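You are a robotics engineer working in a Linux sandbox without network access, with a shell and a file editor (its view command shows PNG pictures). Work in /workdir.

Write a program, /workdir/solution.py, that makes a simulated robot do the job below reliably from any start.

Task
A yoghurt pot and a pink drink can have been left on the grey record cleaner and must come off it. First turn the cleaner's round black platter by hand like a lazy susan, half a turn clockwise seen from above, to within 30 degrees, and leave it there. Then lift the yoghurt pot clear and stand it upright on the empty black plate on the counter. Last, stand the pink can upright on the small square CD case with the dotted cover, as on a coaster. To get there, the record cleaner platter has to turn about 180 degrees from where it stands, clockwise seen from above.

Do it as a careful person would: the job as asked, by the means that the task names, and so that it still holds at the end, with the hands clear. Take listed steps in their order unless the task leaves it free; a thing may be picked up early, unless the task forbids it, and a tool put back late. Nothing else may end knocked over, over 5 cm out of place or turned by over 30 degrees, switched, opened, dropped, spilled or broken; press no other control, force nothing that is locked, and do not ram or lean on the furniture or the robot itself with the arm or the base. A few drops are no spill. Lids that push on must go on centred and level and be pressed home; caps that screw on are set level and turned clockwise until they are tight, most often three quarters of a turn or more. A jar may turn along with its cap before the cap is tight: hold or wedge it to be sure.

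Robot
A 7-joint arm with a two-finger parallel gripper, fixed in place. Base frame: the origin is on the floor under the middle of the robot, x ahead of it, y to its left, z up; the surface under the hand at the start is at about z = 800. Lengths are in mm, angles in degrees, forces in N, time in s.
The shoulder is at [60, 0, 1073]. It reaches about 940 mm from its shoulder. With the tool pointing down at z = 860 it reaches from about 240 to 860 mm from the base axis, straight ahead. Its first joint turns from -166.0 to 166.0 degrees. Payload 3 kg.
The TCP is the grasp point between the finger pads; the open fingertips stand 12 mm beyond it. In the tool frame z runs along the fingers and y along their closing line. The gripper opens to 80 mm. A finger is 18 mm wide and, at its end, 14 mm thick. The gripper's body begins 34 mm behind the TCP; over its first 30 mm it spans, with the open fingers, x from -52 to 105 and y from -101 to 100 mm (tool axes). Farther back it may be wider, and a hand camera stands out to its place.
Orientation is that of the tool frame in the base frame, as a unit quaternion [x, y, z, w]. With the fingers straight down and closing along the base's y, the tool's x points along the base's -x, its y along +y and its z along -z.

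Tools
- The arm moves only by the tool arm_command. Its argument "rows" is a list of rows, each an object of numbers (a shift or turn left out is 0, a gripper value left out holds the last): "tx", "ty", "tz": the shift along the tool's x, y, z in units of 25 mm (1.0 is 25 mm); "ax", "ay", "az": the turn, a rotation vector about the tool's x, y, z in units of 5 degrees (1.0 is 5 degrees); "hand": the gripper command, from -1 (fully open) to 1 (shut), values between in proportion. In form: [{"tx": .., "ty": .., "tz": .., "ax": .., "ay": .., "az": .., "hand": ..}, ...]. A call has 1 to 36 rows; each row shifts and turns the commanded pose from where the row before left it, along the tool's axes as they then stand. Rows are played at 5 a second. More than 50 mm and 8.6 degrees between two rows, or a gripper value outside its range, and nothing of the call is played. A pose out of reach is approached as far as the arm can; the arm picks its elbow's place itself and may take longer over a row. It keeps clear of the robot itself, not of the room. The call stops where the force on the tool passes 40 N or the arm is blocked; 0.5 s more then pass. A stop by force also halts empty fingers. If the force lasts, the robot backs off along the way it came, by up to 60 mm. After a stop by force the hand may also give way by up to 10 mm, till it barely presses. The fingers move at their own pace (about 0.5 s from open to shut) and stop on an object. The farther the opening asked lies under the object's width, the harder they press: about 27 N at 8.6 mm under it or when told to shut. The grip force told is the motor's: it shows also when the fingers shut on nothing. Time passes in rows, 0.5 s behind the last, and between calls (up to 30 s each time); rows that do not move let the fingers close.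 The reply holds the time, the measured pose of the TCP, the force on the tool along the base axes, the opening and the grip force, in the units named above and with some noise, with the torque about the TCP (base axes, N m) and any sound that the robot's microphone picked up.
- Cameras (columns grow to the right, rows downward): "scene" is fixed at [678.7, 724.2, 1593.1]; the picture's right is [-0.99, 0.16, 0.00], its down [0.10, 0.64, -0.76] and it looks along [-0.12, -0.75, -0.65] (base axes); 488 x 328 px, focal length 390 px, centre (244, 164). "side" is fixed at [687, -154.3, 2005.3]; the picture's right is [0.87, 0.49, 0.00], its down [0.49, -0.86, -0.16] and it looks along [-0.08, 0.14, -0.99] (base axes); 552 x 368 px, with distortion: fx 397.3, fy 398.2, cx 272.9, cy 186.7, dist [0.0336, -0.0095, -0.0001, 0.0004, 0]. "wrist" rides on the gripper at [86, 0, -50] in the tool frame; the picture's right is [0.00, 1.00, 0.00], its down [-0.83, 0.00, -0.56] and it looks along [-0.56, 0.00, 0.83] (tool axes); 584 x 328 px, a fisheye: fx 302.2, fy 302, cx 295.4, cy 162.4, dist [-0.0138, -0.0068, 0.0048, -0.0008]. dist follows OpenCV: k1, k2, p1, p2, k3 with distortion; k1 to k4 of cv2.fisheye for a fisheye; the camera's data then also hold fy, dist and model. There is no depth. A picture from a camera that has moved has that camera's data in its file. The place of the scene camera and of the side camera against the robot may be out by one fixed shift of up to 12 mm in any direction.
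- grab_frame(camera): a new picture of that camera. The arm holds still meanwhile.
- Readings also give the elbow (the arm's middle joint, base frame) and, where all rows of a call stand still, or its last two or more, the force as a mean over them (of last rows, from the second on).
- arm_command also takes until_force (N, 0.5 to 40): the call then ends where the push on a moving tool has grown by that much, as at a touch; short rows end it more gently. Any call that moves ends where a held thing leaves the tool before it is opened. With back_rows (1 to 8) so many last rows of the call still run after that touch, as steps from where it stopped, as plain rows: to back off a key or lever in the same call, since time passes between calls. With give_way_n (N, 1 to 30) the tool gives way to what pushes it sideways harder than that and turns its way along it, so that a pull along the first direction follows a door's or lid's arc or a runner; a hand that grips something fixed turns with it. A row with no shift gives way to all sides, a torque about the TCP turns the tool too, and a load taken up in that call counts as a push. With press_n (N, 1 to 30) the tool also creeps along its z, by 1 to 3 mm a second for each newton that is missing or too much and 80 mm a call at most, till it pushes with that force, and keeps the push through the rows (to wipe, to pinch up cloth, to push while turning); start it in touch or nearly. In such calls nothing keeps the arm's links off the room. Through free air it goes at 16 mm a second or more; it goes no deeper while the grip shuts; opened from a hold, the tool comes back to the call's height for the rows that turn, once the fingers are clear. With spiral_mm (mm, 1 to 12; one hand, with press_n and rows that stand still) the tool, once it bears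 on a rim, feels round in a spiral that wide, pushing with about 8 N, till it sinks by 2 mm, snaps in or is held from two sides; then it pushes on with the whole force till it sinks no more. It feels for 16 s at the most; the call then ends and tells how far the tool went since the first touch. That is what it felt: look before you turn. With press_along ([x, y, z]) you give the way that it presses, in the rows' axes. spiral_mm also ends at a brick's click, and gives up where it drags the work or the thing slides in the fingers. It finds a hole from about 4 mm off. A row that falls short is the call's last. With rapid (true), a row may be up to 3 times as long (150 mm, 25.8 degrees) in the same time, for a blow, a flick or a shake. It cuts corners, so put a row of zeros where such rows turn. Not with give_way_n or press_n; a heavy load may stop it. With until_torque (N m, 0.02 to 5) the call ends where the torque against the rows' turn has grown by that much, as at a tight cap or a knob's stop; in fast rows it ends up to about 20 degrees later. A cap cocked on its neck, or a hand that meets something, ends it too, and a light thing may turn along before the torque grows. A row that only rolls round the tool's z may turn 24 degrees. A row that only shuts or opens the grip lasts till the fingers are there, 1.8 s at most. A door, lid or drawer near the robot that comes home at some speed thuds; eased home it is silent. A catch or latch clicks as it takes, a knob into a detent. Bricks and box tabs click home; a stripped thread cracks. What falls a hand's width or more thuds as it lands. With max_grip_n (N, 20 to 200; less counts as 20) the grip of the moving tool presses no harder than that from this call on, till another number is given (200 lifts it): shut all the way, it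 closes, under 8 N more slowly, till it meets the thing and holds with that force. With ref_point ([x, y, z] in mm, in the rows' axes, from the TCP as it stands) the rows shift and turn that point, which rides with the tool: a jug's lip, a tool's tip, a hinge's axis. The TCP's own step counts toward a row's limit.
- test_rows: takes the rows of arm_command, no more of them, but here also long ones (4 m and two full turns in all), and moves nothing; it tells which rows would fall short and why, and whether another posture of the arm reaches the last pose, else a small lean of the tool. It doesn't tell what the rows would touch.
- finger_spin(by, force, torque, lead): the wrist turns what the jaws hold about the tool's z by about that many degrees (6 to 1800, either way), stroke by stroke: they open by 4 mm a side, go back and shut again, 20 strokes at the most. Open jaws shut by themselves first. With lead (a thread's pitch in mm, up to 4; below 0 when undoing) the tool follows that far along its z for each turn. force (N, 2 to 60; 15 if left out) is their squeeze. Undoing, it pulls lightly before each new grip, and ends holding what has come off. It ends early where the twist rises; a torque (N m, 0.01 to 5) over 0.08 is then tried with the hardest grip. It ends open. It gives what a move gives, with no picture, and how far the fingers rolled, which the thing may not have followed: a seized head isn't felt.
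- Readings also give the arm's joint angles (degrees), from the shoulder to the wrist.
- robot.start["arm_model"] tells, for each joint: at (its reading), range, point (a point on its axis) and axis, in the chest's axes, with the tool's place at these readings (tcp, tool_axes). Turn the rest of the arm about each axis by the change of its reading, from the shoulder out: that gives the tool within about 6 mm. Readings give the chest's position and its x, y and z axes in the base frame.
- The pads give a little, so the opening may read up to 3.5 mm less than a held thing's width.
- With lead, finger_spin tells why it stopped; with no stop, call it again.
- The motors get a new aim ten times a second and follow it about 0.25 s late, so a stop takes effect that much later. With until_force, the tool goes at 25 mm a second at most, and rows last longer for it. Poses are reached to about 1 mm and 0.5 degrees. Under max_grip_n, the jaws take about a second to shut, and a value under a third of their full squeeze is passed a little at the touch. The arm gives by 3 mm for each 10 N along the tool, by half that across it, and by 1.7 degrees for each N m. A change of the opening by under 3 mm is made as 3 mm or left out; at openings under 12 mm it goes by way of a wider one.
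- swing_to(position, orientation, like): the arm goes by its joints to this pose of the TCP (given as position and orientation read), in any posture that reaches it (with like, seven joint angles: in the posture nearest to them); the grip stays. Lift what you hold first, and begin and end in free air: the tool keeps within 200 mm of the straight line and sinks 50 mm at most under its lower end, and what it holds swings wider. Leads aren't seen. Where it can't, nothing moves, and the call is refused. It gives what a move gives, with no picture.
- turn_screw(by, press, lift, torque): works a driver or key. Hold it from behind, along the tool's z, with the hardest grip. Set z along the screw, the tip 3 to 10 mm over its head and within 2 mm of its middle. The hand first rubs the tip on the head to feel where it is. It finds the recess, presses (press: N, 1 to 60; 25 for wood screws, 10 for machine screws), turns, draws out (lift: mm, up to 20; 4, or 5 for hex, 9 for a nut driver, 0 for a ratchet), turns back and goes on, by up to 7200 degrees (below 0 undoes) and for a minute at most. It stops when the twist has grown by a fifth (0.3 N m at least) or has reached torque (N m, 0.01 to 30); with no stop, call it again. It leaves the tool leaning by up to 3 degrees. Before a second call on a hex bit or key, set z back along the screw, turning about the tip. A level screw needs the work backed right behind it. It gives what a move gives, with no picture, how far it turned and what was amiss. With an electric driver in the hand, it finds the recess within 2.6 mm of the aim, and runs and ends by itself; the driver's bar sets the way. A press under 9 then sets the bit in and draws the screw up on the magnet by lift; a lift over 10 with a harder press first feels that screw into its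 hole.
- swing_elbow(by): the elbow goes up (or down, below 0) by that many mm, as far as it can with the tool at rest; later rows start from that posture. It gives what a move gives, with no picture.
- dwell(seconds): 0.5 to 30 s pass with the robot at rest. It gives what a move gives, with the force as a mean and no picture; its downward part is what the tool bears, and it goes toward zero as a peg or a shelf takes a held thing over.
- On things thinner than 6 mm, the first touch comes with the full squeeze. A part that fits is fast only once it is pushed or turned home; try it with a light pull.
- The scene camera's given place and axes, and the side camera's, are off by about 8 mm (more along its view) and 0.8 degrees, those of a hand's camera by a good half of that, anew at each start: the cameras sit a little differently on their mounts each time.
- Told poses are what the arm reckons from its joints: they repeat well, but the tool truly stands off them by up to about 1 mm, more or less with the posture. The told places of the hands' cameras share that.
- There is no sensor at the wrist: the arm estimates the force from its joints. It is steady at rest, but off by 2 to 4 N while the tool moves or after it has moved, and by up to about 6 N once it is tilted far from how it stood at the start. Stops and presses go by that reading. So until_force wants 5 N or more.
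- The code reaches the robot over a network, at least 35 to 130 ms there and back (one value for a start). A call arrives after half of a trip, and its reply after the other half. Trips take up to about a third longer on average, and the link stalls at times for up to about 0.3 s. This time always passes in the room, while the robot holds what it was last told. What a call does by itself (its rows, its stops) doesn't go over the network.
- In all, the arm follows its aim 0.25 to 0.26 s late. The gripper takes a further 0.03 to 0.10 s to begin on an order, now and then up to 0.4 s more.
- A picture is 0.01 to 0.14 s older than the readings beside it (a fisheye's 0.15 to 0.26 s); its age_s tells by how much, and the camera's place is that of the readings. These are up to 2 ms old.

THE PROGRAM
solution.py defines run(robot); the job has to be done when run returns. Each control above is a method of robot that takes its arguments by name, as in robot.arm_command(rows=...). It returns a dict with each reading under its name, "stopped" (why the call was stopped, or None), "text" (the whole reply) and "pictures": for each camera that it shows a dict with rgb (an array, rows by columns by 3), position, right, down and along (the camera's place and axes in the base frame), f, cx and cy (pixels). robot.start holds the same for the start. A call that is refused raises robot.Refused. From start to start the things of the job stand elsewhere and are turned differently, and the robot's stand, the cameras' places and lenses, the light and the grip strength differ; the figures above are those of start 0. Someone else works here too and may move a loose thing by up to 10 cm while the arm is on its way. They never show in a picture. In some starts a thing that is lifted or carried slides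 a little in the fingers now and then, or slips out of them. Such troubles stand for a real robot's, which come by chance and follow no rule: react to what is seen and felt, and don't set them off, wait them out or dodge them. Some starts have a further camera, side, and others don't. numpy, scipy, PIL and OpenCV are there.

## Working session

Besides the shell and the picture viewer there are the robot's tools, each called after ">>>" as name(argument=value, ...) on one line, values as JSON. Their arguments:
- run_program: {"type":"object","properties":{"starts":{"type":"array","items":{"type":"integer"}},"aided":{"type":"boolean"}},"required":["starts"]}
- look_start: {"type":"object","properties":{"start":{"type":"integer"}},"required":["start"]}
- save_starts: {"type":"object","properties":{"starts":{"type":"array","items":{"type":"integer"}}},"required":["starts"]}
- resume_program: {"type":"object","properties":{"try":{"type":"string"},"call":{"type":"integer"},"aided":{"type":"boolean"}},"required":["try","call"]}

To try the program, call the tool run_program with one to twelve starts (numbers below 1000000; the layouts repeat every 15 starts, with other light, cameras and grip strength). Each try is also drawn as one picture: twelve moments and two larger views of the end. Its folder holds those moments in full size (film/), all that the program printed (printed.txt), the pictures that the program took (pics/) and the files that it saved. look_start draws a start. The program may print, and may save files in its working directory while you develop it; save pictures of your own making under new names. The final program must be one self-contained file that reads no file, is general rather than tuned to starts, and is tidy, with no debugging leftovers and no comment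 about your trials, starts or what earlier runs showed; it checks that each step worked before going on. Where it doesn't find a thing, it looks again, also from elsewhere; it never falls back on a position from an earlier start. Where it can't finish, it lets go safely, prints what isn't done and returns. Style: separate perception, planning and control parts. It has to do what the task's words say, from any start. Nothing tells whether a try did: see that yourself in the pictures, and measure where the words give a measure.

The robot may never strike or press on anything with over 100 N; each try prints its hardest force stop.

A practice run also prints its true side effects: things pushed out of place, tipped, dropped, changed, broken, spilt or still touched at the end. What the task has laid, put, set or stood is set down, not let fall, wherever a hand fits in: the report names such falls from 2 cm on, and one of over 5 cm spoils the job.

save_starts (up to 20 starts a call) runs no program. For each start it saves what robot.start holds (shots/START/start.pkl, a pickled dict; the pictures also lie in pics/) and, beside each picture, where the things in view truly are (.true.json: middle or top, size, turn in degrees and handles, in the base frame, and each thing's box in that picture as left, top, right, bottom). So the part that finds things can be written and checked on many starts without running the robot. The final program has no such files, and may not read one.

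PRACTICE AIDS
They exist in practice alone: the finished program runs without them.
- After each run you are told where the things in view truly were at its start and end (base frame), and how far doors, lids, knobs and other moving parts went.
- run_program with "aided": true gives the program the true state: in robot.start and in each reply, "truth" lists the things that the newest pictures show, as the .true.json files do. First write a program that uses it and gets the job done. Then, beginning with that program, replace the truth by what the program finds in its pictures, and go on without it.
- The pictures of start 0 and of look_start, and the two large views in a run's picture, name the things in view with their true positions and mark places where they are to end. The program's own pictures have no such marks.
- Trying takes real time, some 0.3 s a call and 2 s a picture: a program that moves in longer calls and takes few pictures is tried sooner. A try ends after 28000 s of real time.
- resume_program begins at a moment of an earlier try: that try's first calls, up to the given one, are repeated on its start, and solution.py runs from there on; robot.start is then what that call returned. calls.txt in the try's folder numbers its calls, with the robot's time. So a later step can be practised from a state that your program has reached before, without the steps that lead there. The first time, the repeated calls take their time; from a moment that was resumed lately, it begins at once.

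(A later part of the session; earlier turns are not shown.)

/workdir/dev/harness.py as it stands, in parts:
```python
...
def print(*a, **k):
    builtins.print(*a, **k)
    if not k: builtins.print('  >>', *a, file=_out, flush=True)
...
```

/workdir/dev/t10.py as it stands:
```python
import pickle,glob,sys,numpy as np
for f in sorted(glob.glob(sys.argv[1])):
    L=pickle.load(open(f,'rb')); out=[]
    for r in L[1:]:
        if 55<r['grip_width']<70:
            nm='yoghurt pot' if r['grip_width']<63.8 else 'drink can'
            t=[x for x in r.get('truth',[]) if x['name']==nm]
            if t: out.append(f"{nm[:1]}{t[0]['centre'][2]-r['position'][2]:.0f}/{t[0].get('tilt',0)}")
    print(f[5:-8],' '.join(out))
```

```bash
cd /workdir && cat > dev/t12.py <<'EOF'
import pickle,numpy as np
L=pickle.load(open('runs/014_start27/log.pkl','rb'))
for k,t in L[-1]['known'].items(): print(k,{a:b for a,b in t.items() if a not in('name','box')})
from PIL import Image
ims=pickle.load(open('runs/015_start27/ims.pkl','rb'))
sel=[ims[9],ims[11],ims[12],ims[13]]
Image.fromarray(np.vstack([np.hstack(sel[:2]),np.hstack(sel[2:])]).astype(np.uint8)).save('tmp_hold.png')
Image.fromarray(L[0]['pictures']['scene']['rgb'].astype(np.uint8)).resize((976,656)).save('tmp_scene.png')
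EOF
python3 dev/t12.py
```

```text
record cleaner platter {'centre': [338.0, 748.0, 924.0], 'moves': 'turns', 'axis': [0.0, 0.0, -1.0], 'pivot': [338.0, 748.0, 932.0], 'now': 180.2, 'shut_open': [0.0, 360.0]}
yoghurt pot {'centre': [229.0, 343.0, 840.0], 'size': [68.0, 68.0, 67.0], 'yaw': -71.0, 'tilt': 0, 'foot_top_z': [806.0, 873.0]}
side plate {'centre': [228.0, 346.0, 810.0], 'size': [200.0, 197.0, 20.0], 'yaw': 139.0, 'tilt': 0, 'foot_top_z': [800.0, 820.0]}
drink can {'centre': [781.0, -44.0, 33.0], 'size': [66.0, 66.0, 115.0], 'yaw': 41.0, 'tilt': 90, 'foot_top_z': [-10.0, 76.0]}
compact disc case {'centre': [742.0, 228.0, 805.0], 'size': [142.0, 125.0, 10.0], 'yaw': -11.0, 'tilt': 0, 'foot_top_z': [800.0, 810.0]}
velvet record brush {'centre': [0.0, 566.0, 816.0], 'size': [100.0, 32.0, 32.0], 'yaw': 125.0, 'tilt': 0, 'foot_top_z': [800.0, 832.0]}
record cleaner fluid button {'centre': [332.0, 516.0, 913.0], 'handles': [[332.0, 516.0, 916.0]], 'moves': 'slides', 'axis': [0.0, 0.0, -1.0], 'now': -0.0, 'shut_open': [0.0, 2.0]}
record cleaner vacuum button {'centre': [304.0, 544.0, 913.0], 'handles': [[304.0, 544.0, 916.0]], 'moves': 'slides', 'axis': [0.0, 0.0, -1.0], 'now': -0.0, 'shut_open': [0.0, 2.0]}
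record cleaner turn button {'centre': [361.0, 488.0, 913.0], 'handles': [[361.0, 488.0, 916.0]], 'moves': 'slides', 'axis': [0.0, 0.0, -1.0], 'now': -0.0, 'shut_open': [0.0, 2.0]}
record cleaner power button {'centre': [389.0, 460.0, 913.0], 'handles': [[389.0, 460.0, 916.0]], 'moves': 'slides', 'axis': [0.0, 0.0, -1.0], 'now': -0.0, 'shut_open': [0.0, 2.0]}
record cleaner velvet lips {'centre': [471.0, 563.0, 935.0], 'moves': 'slides', 'axis': [0.0, 0.0, 1.0], 'now': -0.0, 'shut_open': [0.0, 4.0]}
record cleaner suction arm {'centre': [516.0, 608.0, 948.0], 'handles': [[470.0, 562.0, 973.0]], 'moves': 'turns', 'axis': [0.0, 0.0, -1.0], 'pivot': [576.0, 668.0, 940.0], 'now': 0.0, 'shut_open': [0.0, 50.0]}
record cleaner {'centre': [361.0, 700.0, 867.0], 'size': [440.0, 370.0, 134.0], 'yaw': -45.0, 'tilt': 0, 'foot_top_z': [800.0, 934.0]}
record cleaner plug {'centre': [586.0, 855.0, 940.0], 'size': [44.0, 46.0, 41.0], 'yaw': -45.0, 'tilt': 90, 'foot_top_z': [917.0, 963.0]}
disc polisher crank {'centre': [500.0, 266.0, 850.0], 'handles': [[516.0, 250.0, 874.0]], 'moves': 'turns', 'axis': [0.0, 0.0, -1.0], 'pivot': [496.0, 270.0, 845.0], 'now': 0.0, 'shut_open': [0.0, 360.0]}
disc polisher lid {'centre': [586.0, 360.0, 842.0], 'handles': [[542.0, 315.0, 854.0]], 'moves': 'turns', 'axis': [-0.71, 0.71, 0.0], 'pivot': [635.0, 409.0, 844.0], 'now': -0.0, 'shut_open': [0.0, 105.0]}
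disc polisher {'centre': [552.0, 325.0, 820.0], 'size': [170.0, 260.0, 40.0], 'yaw': -45.0, 'tilt': 0, 'foot_top_z': [800.0, 840.0]}
record cleaner cord {'centre': [554.0, 843.0, 836.0], 'corners': [[494.0, 833.0, 816.0], [494.0, 833.0, 816.0], [580.0, 847.0, 892.0], [580.0, 847.0, 899.0]], 'top_z': 906.0}
album {'centre': [-71.0, 863.0, 807.0], 'size': [302.0, 302.0, 2.0], 'yaw': -155.0, 'tilt': 0, 'foot_top_z': [806.0, 808.0]}
boxed record set {'centre': [376.0, 300.0, 584.0], 'size': [30.0, 318.0, 318.0], 'yaw': -45.0, 'tilt': 0, 'foot_top_z': [425.0, 743.0]}
record album {'centre': [136.0, 528.0, 582.0], 'size': [6.0, 314.0, 314.0], 'yaw': -45.0, 'tilt': 0, 'foot_top_z': [425.0, 739.0]}
disc {'centre': [580.0, 42.0, 801.0], 'size': [120.0, 120.0, 1.0], 'yaw': 29.0, 'tilt': 0, 'foot_top_z': [800.0, 801.0]}
snare drum {'centre': [1068.0, 7.0, 734.0], 'size': [320.0, 320.0, 146.0], 'yaw': 147.0, 'tilt': 0, 'foot_top_z': [661.0, 806.0]}
reel recorder power button {'centre': [113.0, -523.0, 923.0], 'handles': [[113.0, -523.0, 926.0]], 'moves': 'slides', 'axis': [0.0, 0.0, -1.0], 'now': -0.0, 'shut_open': [0.0, 2.0]}
reel recorder speed knob {'centre': [79.0, -560.0, 930.0], 'handles': [[79.0, -560.0, 932.0]], 'moves': 'turns', 'axis': [0.0, 0.0, -1.0], 'pivot': [79.0, -560.0, 920.0], 'now': 0.0, 'shut_open': [0.0, 60.0]}
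clamped supply reel {'centre': [233.0, -764.0, 931.0], 'moves': 'turns', 'axis': [0.0, 0.0, 1.0], 'pivot': [233.0, -764.0, 930.0], 'now': -0.0, 'shut_open': [0.0, 360.0]}
```

View /workdir/tmp_hold.png

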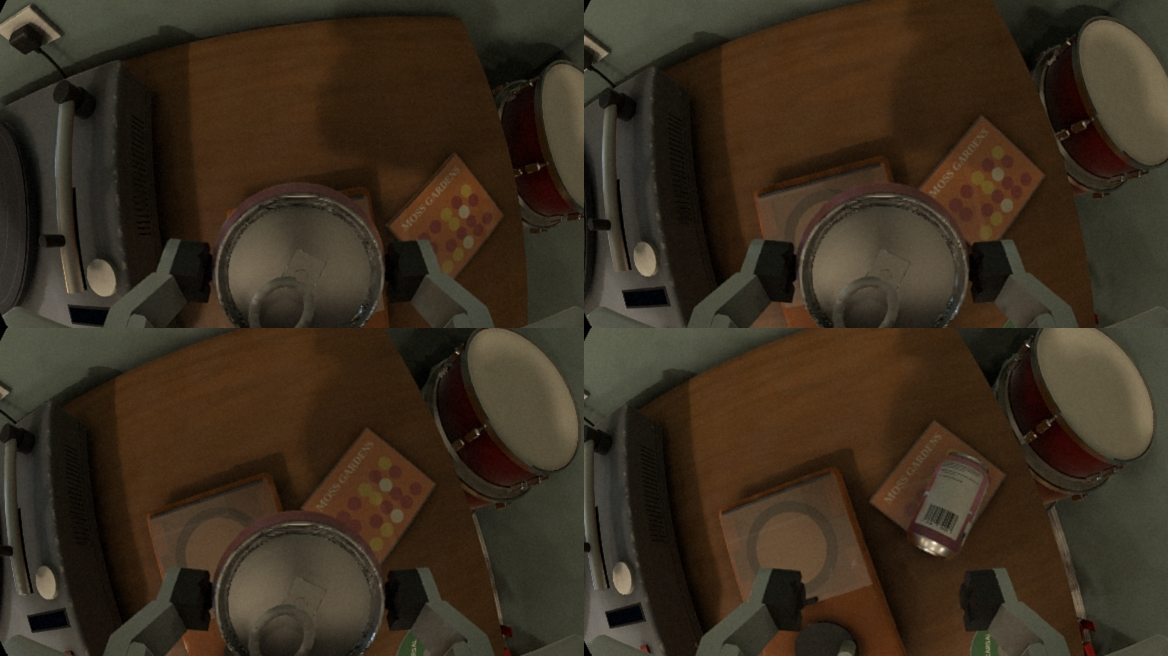

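View /workdir/tmp_scene.png

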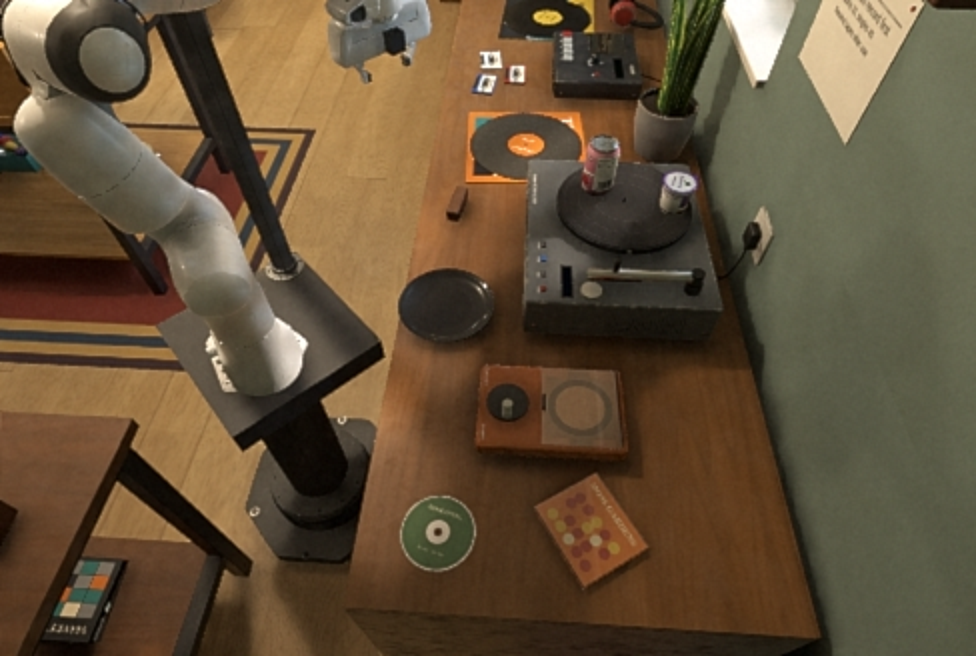

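>>> run_program(starts=[200,201,202,203,204,205,206,207,208,209,210,211], aided=true)

```text
start 200: the program ran to its end; ended at 165 s after 68 calls; force stops 0; side effects: none; picture: runs/018_start200/film.png
truly, at the start (base frame, mm): record cleaner platter middle [768.0, 240.0, 924.0], turned to 0.0 degrees (shut 0.0, open 360.0); yoghurt pot middle [819.0, 233.0, 966.0], turned 70.0 degrees; side plate middle [395.0, 31.0, 810.0], turned -100.0 degrees; drink can middle [721.0, 298.0, 989.0], turned -1.0 degrees; compact disc case middle [760.0, -428.0, 805.0], turned 167.0 degrees; record cleaner vacuum button middle [600.0, 120.0, 913.0], slid to -0.0 (shut 0.0, open 2.0); record cleaner fluid button middle [600.0, 80.0, 913.0], slid to -0.0 (shut 0.0, open 2.0); record cleaner turn button middle [600.0, 40.0, 913.0], slid to -0.0 (shut 0.0, open 2.0); record cleaner power button middle [600.0, 0.0, 913.0], slid to -0.0 (shut 0.0, open 2.0)
truly, at the end (base frame, mm): record cleaner platter middle [768.0, 240.0, 924.0], turned to 171.0 degrees (shut 0.0, open 360.0); yoghurt pot middle [395.0, 31.0, 840.0], turned -115.0 degrees; side plate middle [395.0, 31.0, 810.0], turned -100.0 degrees; drink can middle [761.0, -430.0, 868.0], turned 139.0 degrees; compact disc case middle [760.0, -428.0, 805.0], turned 167.0 degrees; disc polisher lid middle [669.0, -210.0, 842.0], turned to -0.0 degrees (shut 0.0, open 105.0); disc polisher middle [620.0, -210.0, 820.0], turned -90.0 degrees; disc polisher crank middle [542.0, -215.0, 850.0], turned to 0.0 degrees (shut 0.0, open 360.0); disc middle [440.0, -430.0, 801.0], turned -16.0 degrees
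truly, parts that move: record cleaner platter turns from 0 (shut) to 360 (open) degrees: 0 at the start, -0.1 to 171.2 on the way, 171 at the end; record cleaner vacuum button slides from 0 (shut) to 2 (open) mm: -0 at the start, -0 to -0 on the way, -0 at the end; record cleaner fluid button slides from 0 (shut) to 2 (open) mm: -0 at the start, -0 to -0 on the way, -0 at the end; record cleaner turn button slides from 0 (shut) to 2 (open) mm: -0 at the start, -0 to -0 on the way, -0 at the end; record cleaner power button slides from 0 (shut) to 2 (open) mm: -0 at the start, -0 to -0 on the way, -0 at the end; record cleaner velvet lips slides from 0 (shut) to 4 (open) mm: -0 at the start, -0 to -0 on the way, -0 at the end; record cleaner suction arm turns from 0 (shut) to 50 (open) degrees: 0 at the start, 0 to 0 on the way, 0 at the end; disc polisher lid turns from 0 (shut) to 105 (open) degrees: -0 at the start, -0 to -0 on the way, -0 at the end
Done; the platter has turned by 171 degrees.

start 201: the program ran to its end; ended at 158 s after 66 calls; force stops 0; side effects: none; picture: runs/018_start201/film.png
truly, at the start (base frame, mm): record cleaner platter middle [338.0, 677.0, 924.0], turned to 0.0 degrees (shut 0.0, open 360.0); yoghurt pot middle [347.0, 718.0, 966.0], turned 60.0 degrees; side plate middle [226.0, 274.0, 810.0], turned -133.0 degrees; drink can middle [265.0, 628.0, 989.0], turned -144.0 degrees; compact disc case middle [881.0, 304.0, 805.0], turned 44.0 degrees; velvet record brush middle [0.0, 495.0, 816.0], turned 125.0 degrees; record cleaner vacuum button middle [304.0, 474.0, 913.0], slid to -0.0 (shut 0.0, open 2.0)
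truly, at the end (base frame, mm): record cleaner platter middle [338.0, 677.0, 924.0], turned to 180.3 degrees (shut 0.0, open 360.0); yoghurt pot middle [229.0, 275.0, 840.0], turned 6.0 degrees; side plate middle [226.0, 274.0, 810.0], turned -133.0 degrees; drink can middle [878.0, 304.0, 868.0], turned -8.0 degrees; compact disc case middle [881.0, 304.0, 805.0], turned 44.0 degrees; disc polisher lid middle [586.0, 289.0, 842.0], turned to -0.0 degrees (shut 0.0, open 105.0); disc polisher middle [552.0, 254.0, 820.0], turned -45.0 degrees
truly, parts that move: record cleaner platter turns from 0 (shut) to 360 (open) degrees: 0 at the start, -0.3 to 180.6 on the way, 180.3 at the end; record cleaner vacuum button slides from 0 (shut) to 2 (open) mm: -0 at the start, -0 to -0 on the way, -0 at the end; record cleaner fluid button slides from 0 (shut) to 2 (open) mm: -0 at the start, -0 to -0 on the way, -0 at the end; record cleaner turn button slides from 0 (shut) to 2 (open) mm: -0 at the start, -0 to -0 on the way, -0 at the end; record cleaner power button slides from 0 (shut) to 2 (open) mm: -0 at the start, -0 to -0 on the way, -0 at the end; record cleaner suction arm turns from 0 (shut) to 50 (open) degrees: 0 at the start, 0 to 0 on the way, 0 at the end; record cleaner velvet lips slides from 0 (shut) to 4 (open) mm: -0 at the start, -0 to -0 on the way, -0 at the end; disc polisher lid turns from 0 (shut) to 105 (open) degrees: -0 at the start, -0 to -0 on the way, -0 at the end
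Done; the platter has turned by 179 degrees.

start 202: the program ran to its end; ended at 183 s after 76 calls; force stops 0; side effects: none; picture: runs/018_start202/film.png
truly, at the start (base frame, mm): record cleaner platter middle [338.0, 748.0, 924.0], turned to 0.0 degrees (shut 0.0, open 360.0); yoghurt pot middle [377.0, 800.0, 966.0], turned -96.0 degrees; side plate middle [165.0, 375.0, 810.0], turned 44.0 degrees; drink can middle [253.0, 733.0, 989.0], turned -59.0 degrees; compact disc case middle [884.0, 387.0, 805.0], turned -153.0 degrees; record cleaner vacuum button middle [304.0, 544.0, 913.0], slid to -0.0 (shut 0.0, open 2.0); record cleaner fluid button middle [332.0, 516.0, 913.0], slid to -0.0 (shut 0.0, open 2.0); velvet record brush middle [0.0, 566.0, 816.0], turned 125.0 degrees
truly, at the end (base frame, mm): record cleaner platter middle [338.0, 748.0, 924.0], turned to 176.9 degrees (shut 0.0, open 360.0); yoghurt pot middle [164.0, 374.0, 840.0], turned 93.0 degrees; side plate middle [165.0, 375.0, 810.0], turned 44.0 degrees; drink can middle [884.0, 386.0, 868.0], turned 84.0 degrees; compact disc case middle [884.0, 387.0, 805.0], turned -153.0 degrees; disc polisher lid middle [586.0, 360.0, 842.0], turned to -0.0 degrees (shut 0.0, open 105.0); disc polisher middle [552.0, 325.0, 820.0], turned -45.0 degrees
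truly, parts that move: record cleaner platter turns from 0 (shut) to 360 (open) degrees: 0 at the start, -0.3 to 176.9 on the way, 176.9 at the end; record cleaner vacuum button slides from 0 (shut) to 2 (open) mm: -0 at the start, -0 to -0 on the way, -0 at the end; record cleaner fluid button slides from 0 (shut) to 2 (open) mm: -0 at the start, -0 to -0 on the way, -0 at the end; record cleaner turn button slides from 0 (shut) to 2 (open) mm: -0 at the start, -0 to -0 on the way, -0 at the end; record cleaner power button slides from 0 (shut) to 2 (open) mm: -0 at the start, -0 to -0 on the way, -0 at the end; record cleaner velvet lips slides from 0 (shut) to 4 (open) mm: -0 at the start, -0 to -0 on the way, -0 at the end; record cleaner suction arm turns from 0 (shut) to 50 (open) degrees: 0 at the start, 0 to 0 on the way, 0 at the end; disc polisher crank turns from 0 (shut) to 360 (open) degrees: 0 at the start, 0 to 0 on the way, 0 at the end
Setback: the black plate was not in sight.
Done; the platter has turned by 175 degrees.

start 203: the program ran to its end; ended at 188 s after 78 calls; force stops 0; side effects: none; picture: runs/018_start203/film.png
truly, at the start (base frame, mm): record cleaner platter middle [338.0, 748.0, 924.0], turned to 0.0 degrees (shut 0.0, open 360.0); yoghurt pot middle [383.0, 785.0, 966.0], turned -50.0 degrees; side plate middle [175.0, 402.0, 810.0], turned 125.0 degrees; drink can middle [261.0, 770.0, 989.0], turned -42.0 degrees; compact disc case middle [769.0, 266.0, 805.0], turned -94.0 degrees; record cleaner fluid button middle [332.0, 516.0, 913.0], slid to -0.0 (shut 0.0, open 2.0); record cleaner turn button middle [361.0, 488.0, 913.0], slid to -0.0 (shut 0.0, open 2.0); record cleaner vacuum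 button middle [304.0, 544.0, 913.0], slid to -0.0 (shut 0.0, open 2.0); record cleaner power button middle [389.0, 460.0, 913.0], slid to -0.0 (shut 0.0, open 2.0); record cleaner velvet lips middle [471.0, 563.0, 935.0], slid to -0.0 (shut 0.0, open 4.0); record cleaner suction arm middle [516.0, 608.0, 948.0], turned to 0.0 degrees (shut 0.0, open 50.0)
truly, at the end (base frame, mm): record cleaner platter middle [338.0, 748.0, 924.0], turned to 179.7 degrees (shut 0.0, open 360.0); yoghurt pot middle [174.0, 400.0, 840.0], turned 134.0 degrees; side plate middle [175.0, 402.0, 810.0], turned 125.0 degrees; drink can middle [769.0, 267.0, 868.0], turned 96.0 degrees; compact disc case middle [769.0, 266.0, 805.0], turned -94.0 degrees; disc polisher lid middle [586.0, 360.0, 842.0], turned to -0.0 degrees (shut 0.0, open 105.0); disc polisher crank middle [500.0, 266.0, 850.0], turned to 0.0 degrees (shut 0.0, open 360.0); disc polisher middle [552.0, 325.0, 820.0], turned -45.0 degrees; disc middle [580.0, 42.0, 801.0], turned 29.0 degrees
truly, parts that move: record cleaner platter turns from 0 (shut) to 360 (open) degrees: 0 at the start, -0.2 to 179.7 on the way, 179.7 at the end; record cleaner fluid button slides from 0 (shut) to 2 (open) mm: -0 at the start, -0 to -0 on the way, -0 at the end; record cleaner turn button slides from 0 (shut) to 2 (open) mm: -0 at the start, -0 to -0 on the way, -0 at the end; record cleaner vacuum button slides from 0 (shut) to 2 (open) mm: -0 at the start, -0 to -0 on the way, -0 at the end; record cleaner power button slides from 0 (shut) to 2 (open) mm: -0 at the start, -0 to -0 on the way, -0 at the end; record cleaner velvet lips slides from 0 (shut) to 4 (open) mm: -0 at the start, -0 to -0 on the way, -0 at the end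; record cleaner suction arm turns from 0 (shut) to 50 (open) degrees: 0 at the start, 0 to 0 on the way, 0 at the end; disc polisher lid turns from 0 (shut) to 105 (open) degrees: -0 at the start, -0 to -0 on the way, -0 at the end
Done; the platter has turned by 180 degrees.

start 204: the program ran to its end; ended at 182 s after 74 calls; force stops 0; side effects: none; picture: runs/018_start204/film.png
truly, at the start (base frame, mm): record cleaner platter middle [338.0, 748.0, 924.0], turned to 0.0 degrees (shut 0.0, open 360.0); yoghurt pot middle [378.0, 745.0, 966.0], turned 58.0 degrees; side plate middle [158.0, 411.0, 810.0], turned 111.0 degrees; drink can middle [288.0, 672.0, 989.0], turned 155.0 degrees; compact disc case middle [816.0, 225.0, 805.0], turned 100.0 degrees; velvet record brush middle [0.0, 566.0, 816.0], turned 125.0 degrees
truly, at the end (base frame, mm): record cleaner platter middle [338.0, 748.0, 924.0], turned to 181.1 degrees (shut 0.0, open 360.0); yoghurt pot middle [158.0, 411.0, 840.0], turned -119.0 degrees; side plate middle [158.0, 411.0, 810.0], turned 111.0 degrees; drink can middle [814.0, 224.0, 868.0], turned -82.0 degrees; compact disc case middle [816.0, 225.0, 805.0], turned 100.0 degrees; disc polisher lid middle [586.0, 360.0, 842.0], turned to -0.0 degrees (shut 0.0, open 105.0); disc polisher crank middle [500.0, 266.0, 850.0], turned to 0.0 degrees (shut 0.0, open 360.0); disc polisher middle [552.0, 325.0, 820.0], turned -45.0 degrees; disc middle [580.0, 42.0, 801.0], turned 29.0 degrees
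truly, parts that move: record cleaner platter turns from 0 (shut) to 360 (open) degrees: 0 at the start, -0.2 to 181.3 on the way, 181.1 at the end; record cleaner vacuum button slides from 0 (shut) to 2 (open) mm: -0 at the start, -0 to -0 on the way, -0 at the end; record cleaner velvet lips slides from 0 (shut) to 4 (open) mm: -0 at the start, -0 to -0 on the way, -0 at the end; record cleaner fluid button slides from 0 (shut) to 2 (open) mm: -0 at the start, -0 to -0 on the way, -0 at the end; record cleaner turn button slides from 0 (shut) to 2 (open) mm: -0 at the start, -0 to -0 on the way, -0 at the end; record cleaner power button slides from 0 (shut) to 2 (open) mm: -0 at the start, -0 to -0 on the way, -0 at the end; record cleaner suction arm turns from 0 (shut) to 50 (open) degrees: 0 at the start, 0 to 0 on the way, 0 at the end; disc polisher lid turns from 0 (shut) to 105 (open) degrees: -0 at the start, -0 to -0 on the way, -0 at the end
Done; the platter has turned by 181 degrees.

start 205: the program ran to its end; ended at 177 s after 72 calls; force stops 0; side effects: none; picture: runs/018_start205/film.png
truly, at the start (base frame, mm): record cleaner platter middle [373.0, 713.0, 924.0], turned to -0.0 degrees (shut 0.0, open 360.0); yoghurt pot middle [444.0, 745.0, 966.0], turned -28.0 degrees; side plate middle [252.0, 334.0, 810.0], turned -127.0 degrees; drink can middle [307.0, 682.0, 989.0], turned -42.0 degrees; compact disc case middle [852.0, 317.0, 805.0], turned -44.0 degrees; record cleaner vacuum button middle [339.0, 509.0, 913.0], slid to -0.0 (shut 0.0, open 2.0); velvet record brush middle [35.0, 530.0, 816.0], turned 125.0 degrees; record cleaner fluid button middle [368.0, 481.0, 913.0], slid to -0.0 (shut 0.0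, open 2.0); record cleaner turn button middle [396.0, 453.0, 913.0], slid to -0.0 (shut 0.0, open 2.0); record cleaner power button middle [424.0, 424.0, 913.0], slid to -0.0 (shut 0.0, open 2.0)
truly, at the end (base frame, mm): record cleaner platter middle [373.0, 713.0, 924.0], turned to 180.3 degrees (shut 0.0, open 360.0); yoghurt pot middle [252.0, 334.0, 840.0], turned 141.0 degrees; side plate middle [252.0, 334.0, 810.0], turned -127.0 degrees; drink can middle [851.0, 318.0, 868.0], turned 97.0 degrees; compact disc case middle [852.0, 317.0, 805.0], turned -44.0 degrees; disc polisher lid middle [621.0, 324.0, 842.0], turned to -0.0 degrees (shut 0.0, open 105.0); disc polisher middle [587.0, 290.0, 820.0], turned -45.0 degrees; disc polisher crank middle [536.0, 231.0, 850.0], turned to 0.0 degrees (shut 0.0, open 360.0); record cleaner suction arm middle [551.0, 573.0, 948.0], turned to 0.0 degrees (shut 0.0, open 50.0); record cleaner velvet lips middle [506.0, 528.0, 935.0], slid to -0.0 (shut 0.0, open 4.0)
truly, parts that move: record cleaner platter turns from 0 (shut) to 360 (open) degrees: -0 at the start, -0.2 to 180.4 on the way, 180.3 at the end; record cleaner vacuum button slides from 0 (shut) to 2 (open) mm: -0 at the start, -0 to -0 on the way, -0 at the end; record cleaner fluid button slides from 0 (shut) to 2 (open) mm: -0 at the start, -0 to -0 on the way, -0 at the end; record cleaner turn button slides from 0 (shut) to 2 (open) mm: -0 at the start, -0 to -0 on the way, -0 at the end; record cleaner power button slides from 0 (shut) to 2 (open) mm: -0 at the start, -0 to -0 on the way, -0 at the end; record cleaner suction arm turns from 0 (shut) to 50 (open) degrees: 0 at the start, 0 to 0 on the way, 0 at the end; record cleaner velvet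 lips slides from 0 (shut) to 4 (open) mm: -0 at the start, -0 to -0 on the way, -0 at the end; disc polisher lid turns from 0 (shut) to 105 (open) degrees: -0 at the start, -0 to -0 on the way, -0 at the end
Done; the platter has turned by 180 degrees.

start 206: the program ran to its end; ended at 173 s after 72 calls; force stops 0; side effects: none; picture: runs/018_start206/film.png
truly, at the start (base frame, mm): record cleaner platter middle [374.0, 713.0, 924.0], turned to -0.0 degrees (shut 0.0, open 360.0); yoghurt pot middle [398.0, 767.0, 966.0], turned -17.0 degrees; side plate middle [246.0, 304.0, 810.0], turned -131.0 degrees; drink can middle [345.0, 665.0, 989.0], turned -150.0 degrees; compact disc case middle [878.0, 255.0, 805.0], turned 43.0 degrees; disc polisher crank middle [536.0, 231.0, 850.0], turned to 0.0 degrees (shut 0.0, open 360.0); record cleaner power button middle [424.0, 424.0, 913.0], slid to -0.0 (shut 0.0, open 2.0)
truly, at the end (base frame, mm): record cleaner platter middle [374.0, 713.0, 924.0], turned to 178.7 degrees (shut 0.0, open 360.0); yoghurt pot middle [247.0, 306.0, 840.0], turned 155.0 degrees; side plate middle [246.0, 304.0, 810.0], turned -131.0 degrees; drink can middle [876.0, 255.0, 868.0], turned -17.0 degrees; compact disc case middle [878.0, 255.0, 805.0], turned 43.0 degrees; disc polisher lid middle [621.0, 324.0, 842.0], turned to -0.0 degrees (shut 0.0, open 105.0); disc polisher middle [587.0, 290.0, 820.0], turned -45.0 degrees; disc polisher crank middle [536.0, 231.0, 850.0], turned to 0.0 degrees (shut 0.0, open 360.0)
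truly, parts that move: record cleaner platter turns from 0 (shut) to 360 (open) degrees: -0 at the start, -0.4 to 180.5 on the way, 178.7 at the end; disc polisher crank turns from 0 (shut) to 360 (open) degrees: 0 at the start, 0 to 0 on the way, 0 at the end; record cleaner power button slides from 0 (shut) to 2 (open) mm: -0 at the start, -0 to -0 on the way, -0 at the end; record cleaner vacuum button slides from 0 (shut) to 2 (open) mm: -0 at the start, -0 to -0 on the way, -0 at the end; record cleaner fluid button slides from 0 (shut) to 2 (open) mm: -0 at the start, -0 to -0 on the way, -0 at the end; record cleaner turn button slides from 0 (shut) to 2 (open) mm: -0 at the start, -0 to -0 on the way, -0 at the end; record cleaner velvet lips slides from 0 (shut) to 4 (open) mm: -0 at the start, -0 to -0 on the way, -0 at the end; record cleaner suction arm turns from 0 (shut) to 50 (open) degrees: 0 at the start, 0 to 0 on the way, 0 at the end
Done; the platter has turned by 180 degrees.

start 207: the program ran to its end; ended at 191 s after 79 calls; force stops 0; side effects: none; picture: runs/018_start207/film.png
truly, at the start (base frame, mm): record cleaner platter middle [338.0, 748.0, 924.0], turned to 0.0 degrees (shut 0.0, open 360.0); yoghurt pot middle [418.0, 807.0, 966.0], turned 119.0 degrees; side plate middle [228.0, 346.0, 810.0], turned 139.0 degrees; drink can middle [271.0, 736.0, 989.0], turned -52.0 degrees; compact disc case middle [738.0, 228.0, 805.0], turned -13.0 degrees; disc polisher crank middle [500.0, 266.0, 850.0], turned to 0.0 degrees (shut 0.0, open 360.0); disc middle [580.0, 42.0, 801.0], turned 29.0 degrees; disc polisher middle [552.0, 325.0, 820.0], turned -45.0 degrees
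truly, at the end (base frame, mm): record cleaner platter middle [338.0, 748.0, 924.0], turned to 181.7 degrees (shut 0.0, open 360.0); yoghurt pot middle [229.0, 346.0, 840.0], turned -71.0 degrees; side plate middle [228.0, 346.0, 810.0], turned 139.0 degrees; drink can middle [735.0, 228.0, 868.0], turned 82.0 degrees; compact disc case middle [738.0, 228.0, 805.0], turned -13.0 degrees; disc polisher lid middle [586.0, 360.0, 842.0], turned to -0.0 degrees (shut 0.0, open 105.0); disc polisher crank middle [500.0, 266.0, 850.0], turned to 0.0 degrees (shut 0.0, open 360.0); disc polisher middle [552.0, 325.0, 820.0], turned -45.0 degrees; disc middle [580.0, 42.0, 801.0], turned 29.0 degrees
truly, parts that move: record cleaner platter turns from 0 (shut) to 360 (open) degrees: 0 at the start, -0.1 to 181.7 on the way, 181.7 at the end; disc polisher crank turns from 0 (shut) to 360 (open) degrees: 0 at the start, 0 to 0 on the way, 0 at the end; record cleaner fluid button slides from 0 (shut) to 2 (open) mm: -0 at the start, -0 to -0 on the way, -0 at the end; record cleaner vacuum button slides from 0 (shut) to 2 (open) mm: -0 at the start, -0 to -0 on the way, -0 at the end; record cleaner turn button slides from 0 (shut) to 2 (open) mm: -0 at the start, -0 to -0 on the way, -0 at the end; record cleaner power button slides from 0 (shut) to 2 (open) mm: -0 at the start, -0 to -0 on the way, -0 at the end; record cleaner velvet lips slides from 0 (shut) to 4 (open) mm: -0 at the start, -0 to -0 on the way, -0 at the end; record cleaner suction arm turns from 0 (shut) to 50 (open) degrees: 0 at the start, 0 to 0 on the way, 0 at the end
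Done; the platter has turned by 180 degrees.

start 208: the program ran to its end; ended at 159 s after 65 calls; force stops 0; side effects: none; picture: runs/018_start208/film.png
truly, at the start (base frame, mm): record cleaner platter middle [409.0, 607.0, 924.0], turned to 0.0 degrees (shut 0.0, open 360.0); yoghurt pot middle [372.0, 689.0, 966.0], turned 111.0 degrees; side plate middle [361.0, 163.0, 810.0], turned 45.0 degrees; drink can middle [400.0, 563.0, 989.0], turned -48.0 degrees; compact disc case middle [916.0, 195.0, 805.0], turned -37.0 degrees; record cleaner vacuum button middle [375.0, 403.0, 913.0], slid to -0.0 (shut 0.0, open 2.0); record cleaner fluid button middle [403.0, 375.0, 913.0], slid to -0.0 (shut 0.0, open 2.0); record cleaner turn button middle [431.0, 346.0, 913.0], slid to -0.0 (shut 0.0, open 2.0); record cleaner power button middle [460.0, 318.0, 913.0], slid to -0.0 (shut 0.0, open 2.0)
truly, at the end (base frame, mm): record cleaner platter middle [409.0, 607.0, 924.0], turned to 179.6 degrees (shut 0.0, open 360.0); yoghurt pot middle [363.0, 164.0, 840.0], turned -94.0 degrees; side plate middle [361.0, 163.0, 810.0], turned 45.0 degrees; drink can middle [917.0, 194.0, 868.0], turned 83.0 degrees; compact disc case middle [916.0, 195.0, 805.0], turned -37.0 degrees; disc polisher lid middle [657.0, 218.0, 842.0], turned to -0.0 degrees (shut 0.0, open 105.0); disc polisher middle [622.0, 184.0, 820.0], turned -45.0 degrees; disc polisher crank middle [571.0, 125.0, 850.0], turned to 0.0 degrees (shut 0.0, open 360.0)
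truly, parts that move: record cleaner platter turns from 0 (shut) to 360 (open) degrees: 0 at the start, 0 to 180.9 on the way, 179.6 at the end; record cleaner vacuum button slides from 0 (shut) to 2 (open) mm: -0 at the start, -0 to -0 on the way, -0 at the end; record cleaner fluid button slides from 0 (shut) to 2 (open) mm: -0 at the start, -0 to -0 on the way, -0 at the end; record cleaner turn button slides from 0 (shut) to 2 (open) mm: -0 at the start, -0 to -0 on the way, -0 at the end; record cleaner power button slides from 0 (shut) to 2 (open) mm: -0 at the start, -0 to -0 on the way, -0 at the end; record cleaner velvet lips slides from 0 (shut) to 4 (open) mm: -0 at the start, -0 to -0 on the way, -0 at the end; record cleaner suction arm turns from 0 (shut) to 50 (open) degrees: 0 at the start, 0 to 0 on the way, 0 at the end; disc polisher crank turns from 0 (shut) to 360 (open) degrees: 0 at the start, 0 to 0 on the way, 0 at the end
Done; the platter has turned by 181 degrees.

start 209: the program ran to its end; ended at 203 s after 82 calls; force stops 0; side effects: none; picture: runs/018_start209/film.png
truly, at the start (base frame, mm): record cleaner platter middle [338.0, 748.0, 924.0], turned to -0.0 degrees (shut 0.0, open 360.0); yoghurt pot middle [403.0, 768.0, 966.0], turned -68.0 degrees; side plate middle [187.0, 363.0, 810.0], turned -142.0 degrees; drink can middle [326.0, 689.0, 989.0], turned -42.0 degrees; compact disc case middle [805.0, 225.0, 805.0], turned -141.0 degrees; record cleaner vacuum button middle [304.0, 544.0, 913.0], slid to -0.0 (shut 0.0, open 2.0); record cleaner fluid button middle [332.0, 516.0, 913.0], slid to -0.0 (shut 0.0, open 2.0); record cleaner turn button middle [361.0, 488.0, 913.0], slid to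 -0.0 (shut 0.0, open 2.0); record cleaner power button middle [389.0, 460.0, 913.0], slid to -0.0 (shut 0.0, open 2.0); record cleaner velvet lips middle [471.0, 563.0, 935.0], slid to -0.0 (shut 0.0, open 4.0); record cleaner suction arm middle [516.0, 608.0, 948.0], turned to 0.0 degrees (shut 0.0, open 50.0)
truly, at the end (base frame, mm): record cleaner platter middle [338.0, 748.0, 924.0], turned to 178.7 degrees (shut 0.0, open 360.0); yoghurt pot middle [190.0, 360.0, 840.0], turned 111.0 degrees; side plate middle [187.0, 363.0, 810.0], turned -142.0 degrees; drink can middle [804.0, 227.0, 868.0], turned 86.0 degrees; compact disc case middle [805.0, 225.0, 805.0], turned -141.0 degrees; disc polisher lid middle [586.0, 360.0, 842.0], turned to -0.0 degrees (shut 0.0, open 105.0); disc polisher crank middle [500.0, 266.0, 850.0], turned to 0.0 degrees (shut 0.0, open 360.0); disc polisher middle [552.0, 325.0, 820.0], turned -45.0 degrees; disc middle [580.0, 42.0, 801.0], turned 29.0 degrees
truly, parts that move: record cleaner platter turns from 0 (shut) to 360 (open) degrees: -0 at the start, -0.2 to 179.2 on the way, 178.7 at the end; record cleaner vacuum button slides from 0 (shut) to 2 (open) mm: -0 at the start, -0 to -0 on the way, -0 at the end; record cleaner fluid button slides from 0 (shut) to 2 (open) mm: -0 at the start, -0 to -0 on the way, -0 at the end; record cleaner turn button slides from 0 (shut) to 2 (open) mm: -0 at the start, -0 to -0 on the way, -0 at the end; record cleaner power button slides from 0 (shut) to 2 (open) mm: -0 at the start, -0 to -0 on the way, -0 at the end; record cleaner velvet lips slides from 0 (shut) to 4 (open) mm: -0 at the start, -0 to -0 on the way, -0 at the end; record cleaner suction arm turns from 0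 (shut) to 50 (open) degrees: 0 at the start, 0 to 0 on the way, 0 at the end; disc polisher crank turns from 0 (shut) to 360 (open) degrees: 0 at the start, 0 to 0 on the way, 0 at the end
Done; the platter has turned by 177 degrees.

start 210: the program ran to its end; ended at 180 s after 74 calls; force stops 0; side effects: none; picture: runs/018_start210/film.png
truly, at the start (base frame, mm): record cleaner platter middle [768.0, 290.0, 924.0], turned to 0.0 degrees (shut 0.0, open 360.0); yoghurt pot middle [795.0, 314.0, 966.0], turned 90.0 degrees; side plate middle [418.0, 166.0, 810.0], turned -175.0 degrees; drink can middle [682.0, 283.0, 989.0], turned 21.0 degrees; compact disc case middle [614.0, -391.0, 805.0], turned -122.0 degrees; record cleaner vacuum button middle [600.0, 170.0, 913.0], slid to -0.0 (shut 0.0, open 2.0); record cleaner fluid button middle [600.0, 130.0, 913.0], slid to -0.0 (shut 0.0, open 2.0); record cleaner turn button middle [600.0, 90.0, 913.0], slid to -0.0 (shut 0.0, open 2.0); record cleaner power button middle [600.0, 50.0, 913.0], slid to -0.0 (shut 0.0, open 2.0); velvet record brush middle [400.0, 400.0, 816.0], turned 80.0 degrees
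truly, at the end (base frame, mm): record cleaner platter middle [768.0, 290.0, 924.0], turned to 171.1 degrees (shut 0.0, open 360.0); yoghurt pot middle [419.0, 166.0, 840.0], turned -75.0 degrees; side plate middle [418.0, 166.0, 810.0], turned -175.0 degrees; drink can middle [616.0, -390.0, 868.0], turned 154.0 degrees; compact disc case middle [614.0, -391.0, 805.0], turned -122.0 degrees; disc polisher crank middle [542.0, -165.0, 850.0], turned to 0.0 degrees (shut 0.0, open 360.0); disc middle [440.0, -380.0, 801.0], turned -16.0 degrees; disc polisher lid middle [669.0, -160.0, 842.0], turned to -0.0 degrees (shut 0.0, open 105.0); disc polisher middle [620.0, -160.0, 820.0], turned -90.0 degrees
truly, parts that move: record cleaner platter turns from 0 (shut) to 360 (open) degrees: 0 at the start, -0.2 to 184.1 on the way, 171.1 at the end; record cleaner vacuum button slides from 0 (shut) to 2 (open) mm: -0 at the start, -0 to -0 on the way, -0 at the end; record cleaner fluid button slides from 0 (shut) to 2 (open) mm: -0 at the start, -0 to -0 on the way, -0 at the end; record cleaner turn button slides from 0 (shut) to 2 (open) mm: -0 at the start, -0 to -0 on the way, -0 at the end; record cleaner power button slides from 0 (shut) to 2 (open) mm: -0 at the start, -0 to -0 on the way, -0 at the end; record cleaner suction arm turns from 0 (shut) to 50 (open) degrees: 0 at the start, 0 to 0 on the way, 0 at the end; record cleaner velvet lips slides from 0 (shut) to 4 (open) mm: -0 at the start, -0 to -0 on the way, -0 at the end; disc polisher lid turns from 0 (shut) to 105 (open) degrees: -0 at the start, -0 to -0 on the way, -0 at the end
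Done; the platter has turned by 180 degrees.

start 211: the program ran to its end; ended at 154 s after 66 calls; force stops 0; side effects: none; picture: runs/018_start211/film.png
truly, at the start (base frame, mm): record cleaner platter middle [718.0, 290.0, 924.0], turned to -0.0 degrees (shut 0.0, open 360.0); yoghurt pot middle [778.0, 342.0, 966.0], turned -160.0 degrees; side plate middle [371.0, 55.0, 810.0], turned 87.0 degrees; drink can middle [675.0, 325.0, 989.0], turned -96.0 degrees; compact disc case middle [812.0, -301.0, 805.0], turned -164.0 degrees; record cleaner vacuum button middle [550.0, 170.0, 913.0], slid to -0.0 (shut 0.0, open 2.0); record cleaner fluid button middle [550.0, 130.0, 913.0], slid to -0.0 (shut 0.0, open 2.0); record cleaner turn button middle [550.0, 90.0, 913.0], slid to -0.0 (shut 0.0, open 2.0); record cleaner power button middle [550.0, 50.0, 913.0], slid to -0.0 (shut 0.0, open 2.0); record cleaner velvet lips middle [681.0, 65.0, 935.0], slid to -0.0 (shut 0.0, open 4.0); record cleaner suction arm middle [745.0, 65.0, 948.0], turned to 0.0 degrees (shut 0.0, open 50.0); record cleaner middle [700.0, 240.0, 867.0], turned -90.0 degrees
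truly, at the end (base frame, mm): record cleaner platter middle [718.0, 290.0, 924.0], turned to 182.0 degrees (shut 0.0, open 360.0); yoghurt pot middle [369.0, 55.0, 840.0], turned 156.0 degrees; side plate middle [371.0, 55.0, 810.0], turned 87.0 degrees; drink can middle [813.0, -300.0, 868.0], turned 40.0 degrees; compact disc case middle [812.0, -301.0, 805.0], turned -164.0 degrees; disc polisher lid middle [619.0, -160.0, 842.0], turned to -0.0 degrees (shut 0.0, open 105.0); record cleaner suction arm middle [745.0, 65.0, 948.0], turned to 0.0 degrees (shut 0.0, open 50.0); disc polisher middle [570.0, -160.0, 820.0], turned -90.0 degrees; disc polisher crank middle [492.0, -165.0, 850.0], turned to 0.0 degrees (shut 0.0, open 360.0)
truly, parts that move: record cleaner platter turns from 0 (shut) to 360 (open) degrees: -0 at the start, -0.2 to 183.2 on the way, 182 at the end; record cleaner vacuum button slides from 0 (shut) to 2 (open) mm: -0 at the start, -0 to -0 on the way, -0 at the end; record cleaner fluid button slides from 0 (shut) to 2 (open) mm: -0 at the start, -0 to -0 on the way, -0 at the end; record cleaner turn button slides from 0 (shut) to 2 (open) mm: -0 at the start, -0 to -0 on the way, -0 at the end; record cleaner power button slides from 0 (shut) to 2 (open) mm: -0 at the start, -0 to -0 on the way, -0 at the end; record cleaner velvet lips slides from 0 (shut) to 4 (open) mm: -0 at the start, -0 to -0 on the way, -0 at the end; record cleaner suction arm turns from 0 (shut) to 50 (open) degrees: 0 at the start, 0 to 0 on the way, 0 at the end; disc polisher crank turns from 0 (shut) to 360 (open) degrees: 0 at the start, 0 to 0 on the way, 0 at the end
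Done; the platter has turned by 182 degrees.
```

```bash
cd /workdir && python3 dev/t10.py 'runs/018*/log.pkl'; grep -n "TRUE platter\|turn " runs/018_start210/trace.txt runs/018_start200/trace.txt runs/018_start206/trace.txt; echo; grep -n -B12 -A14 "not in sight" runs/018_start202/trace.txt | cut -c1-170
```

```text
018_start200 y-20/0 y-20/0 d-44/1 d-44/1
018_start201 y-20/0 y-20/0 d-39/0 d-38/0
018_start202 y-20/1 y-21/0 y-21/0 y-20/0 y-21/0 d-39/1 d-39/0
018_start203 y-20/0 y-20/0 d-39/0 d-39/0
018_start204 y-19/0 y-19/0 d-40/0 d-45/0
018_start205 y-19/1 y-20/1 d-39/0 d-39/1
018_start206 y-18/1 y-19/0 d-39/0 d-39/0
018_start207 y-20/0 y-19/0 d-45/0 d-45/0
018_start208 y-20/0 y-20/0 d-39/1 d-39/1
018_start209 y-24/0 y-24/0 d-38/1 d-39/0
018_start210 y-19/1 y-19/1 d-38/0 d-39/0
018_start211 y-20/1 y-20/1 d-39/0 d-38/0
runs/018_start210/trace.txt:35:      TRUE platter 183.4
runs/018_start210/trace.txt:41:    turn 180.4 -> 193.9
runs/018_start210/trace.txt:52:      TRUE platter 169.4
runs/018_start210/trace.txt:58:    turn -13.8 -> -14.1
runs/018_start210/trace.txt:73:      TRUE platter 170.9
runs/018_start200/trace.txt:35:      TRUE platter 170.7
runs/018_start200/trace.txt:47:    turn 170.0 -> 170.7
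runs/018_start206/trace.txt:35:      TRUE platter 162.0
runs/018_start206/trace.txt:41:    turn 159.7 -> 161.6
runs/018_start206/trace.txt:52:      TRUE platter 180.1
runs/018_start206/trace.txt:58:    turn 18.7 -> 18.2
runs/018_start206/trace.txt:73:      TRUE platter 179.1

71-39 arm 7  t 106.6 [301.4, 693.5, 1010.4] F [-0.3, -1.2, -1.7] w 61.1 gf 14.2 q [79, 38, -12, 73, 8, 70, -4]  
72-40 arm 23  t 112.0 [166.6, 375.1, 990.3] F [-1.4, -3.0, -0.2] w 61.1 gf 14.5 q [85, -21, -11, 154, -6, 48, 5]  
73-41 look wrist
74-      TRUE platter 176.3
75-      TRUE yoghurt pot [304.0, 693.0, 966.0] -> [168.0, 376.0, 970.0] tilt 1
76-    sight_plate 1.54 [164.0, 374.0, 806.0] err [-0.7, -1.0]
77-42 arm 8  t 114.4 [164.7, 374.3, 898.7] F [-0.5, -1.8, 0.6] w 61.1 gf 14.6 q [85, -8, -11, 158, -3, 30, 2]  
78-43 look wrist
79-      TRUE yoghurt pot [168.0, 376.0, 970.0] -> [165.0, 375.0, 878.0] tilt 0
80-    sight_plate 0.93 [162.0, 375.0, 806.0] err [-2.7, -0.5]
81-44 look scene
82-    sight_plate 1.15 [176.0, 373.0, 806.0] err [10.8, -2.0]
83:  >> Setback: the black plate was not in sight.
84-45 arm 15  t 118.7 [176.4, 373.0, 989.5] F [-0.5, -2.2, -0.5] w 61.1 gf 14.5 q [84, -21, -12, 153, -6, 48, 4]  
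85-46 look wrist
86-      TRUE yoghurt pot [165.0, 375.0, 878.0] -> [177.0, 373.0, 969.0] tilt 0
87-    sight_plate 1.54 [164.0, 374.0, 806.0] err [-0.7, -0.7]
88-47 arm 8  t 121.2 [163.8, 374.0, 899.0] F [-0.7, -2.5, -0.9] w 61.1 gf 13.7 q [85, -8, -11, 158, -3, 30, 2]  
89-48 look wrist
90-      TRUE yoghurt pot [177.0, 373.0, 969.0] -> [165.0, 375.0, 878.0] tilt 0
91-    sight_plate 1.31 [163.0, 373.0, 806.0] err [-2.2, -2.0]
92-49 arm 9  t 123.8 [162.5, 373.9, 883.7] F [-1.2, -0.5, 0.6] w 61.1 gf 13.7 q [85, -6, -11, 159, -2, 27, 2]  
93-50 arm 16 {'until_force': 6.0} t 127.2 [163.1, 373.6, 861.1] F [0.4, -1.8, 2.2] w 61.3 gf 12.9 q [85, -1, -10, 158, -1, 23, 1] stopped in row 14: TOUCH 
94-51 arm 5 {'until_force': 6.0} t 128.5 [163.1, 373.4, 861.0] F [0.4, -2.2, 2.2] w 61.3 gf 12.3 q [85, -1, -10, 158, -1, 23, 1] stopped in row 3: TOUCH 
95-52 arm 4 {'max_grip_n': 20.0} t 130.1 [163.2, 373.3, 861.0] F [0.2, -1.0, 1.4] w 80.0 gf 0.2 q [85, -1, -10, 159, 0, 22, 0]  
96-53 arm 8  t 132.3 [162.8, 372.7, 915.8] F [-0.9, -1.6, -0.5] w 80.0 gf 0.1 q [83, -11, -9, 158, -3, 33, 2]  
97-54 arm 13  t 135.6 [133.2, 262.4, 1055.5] F [-0.3, -0.6, 1.2] w 80.0 gf 0.0 q [80, -53, -6, 165, -5, 68, 4]  
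```

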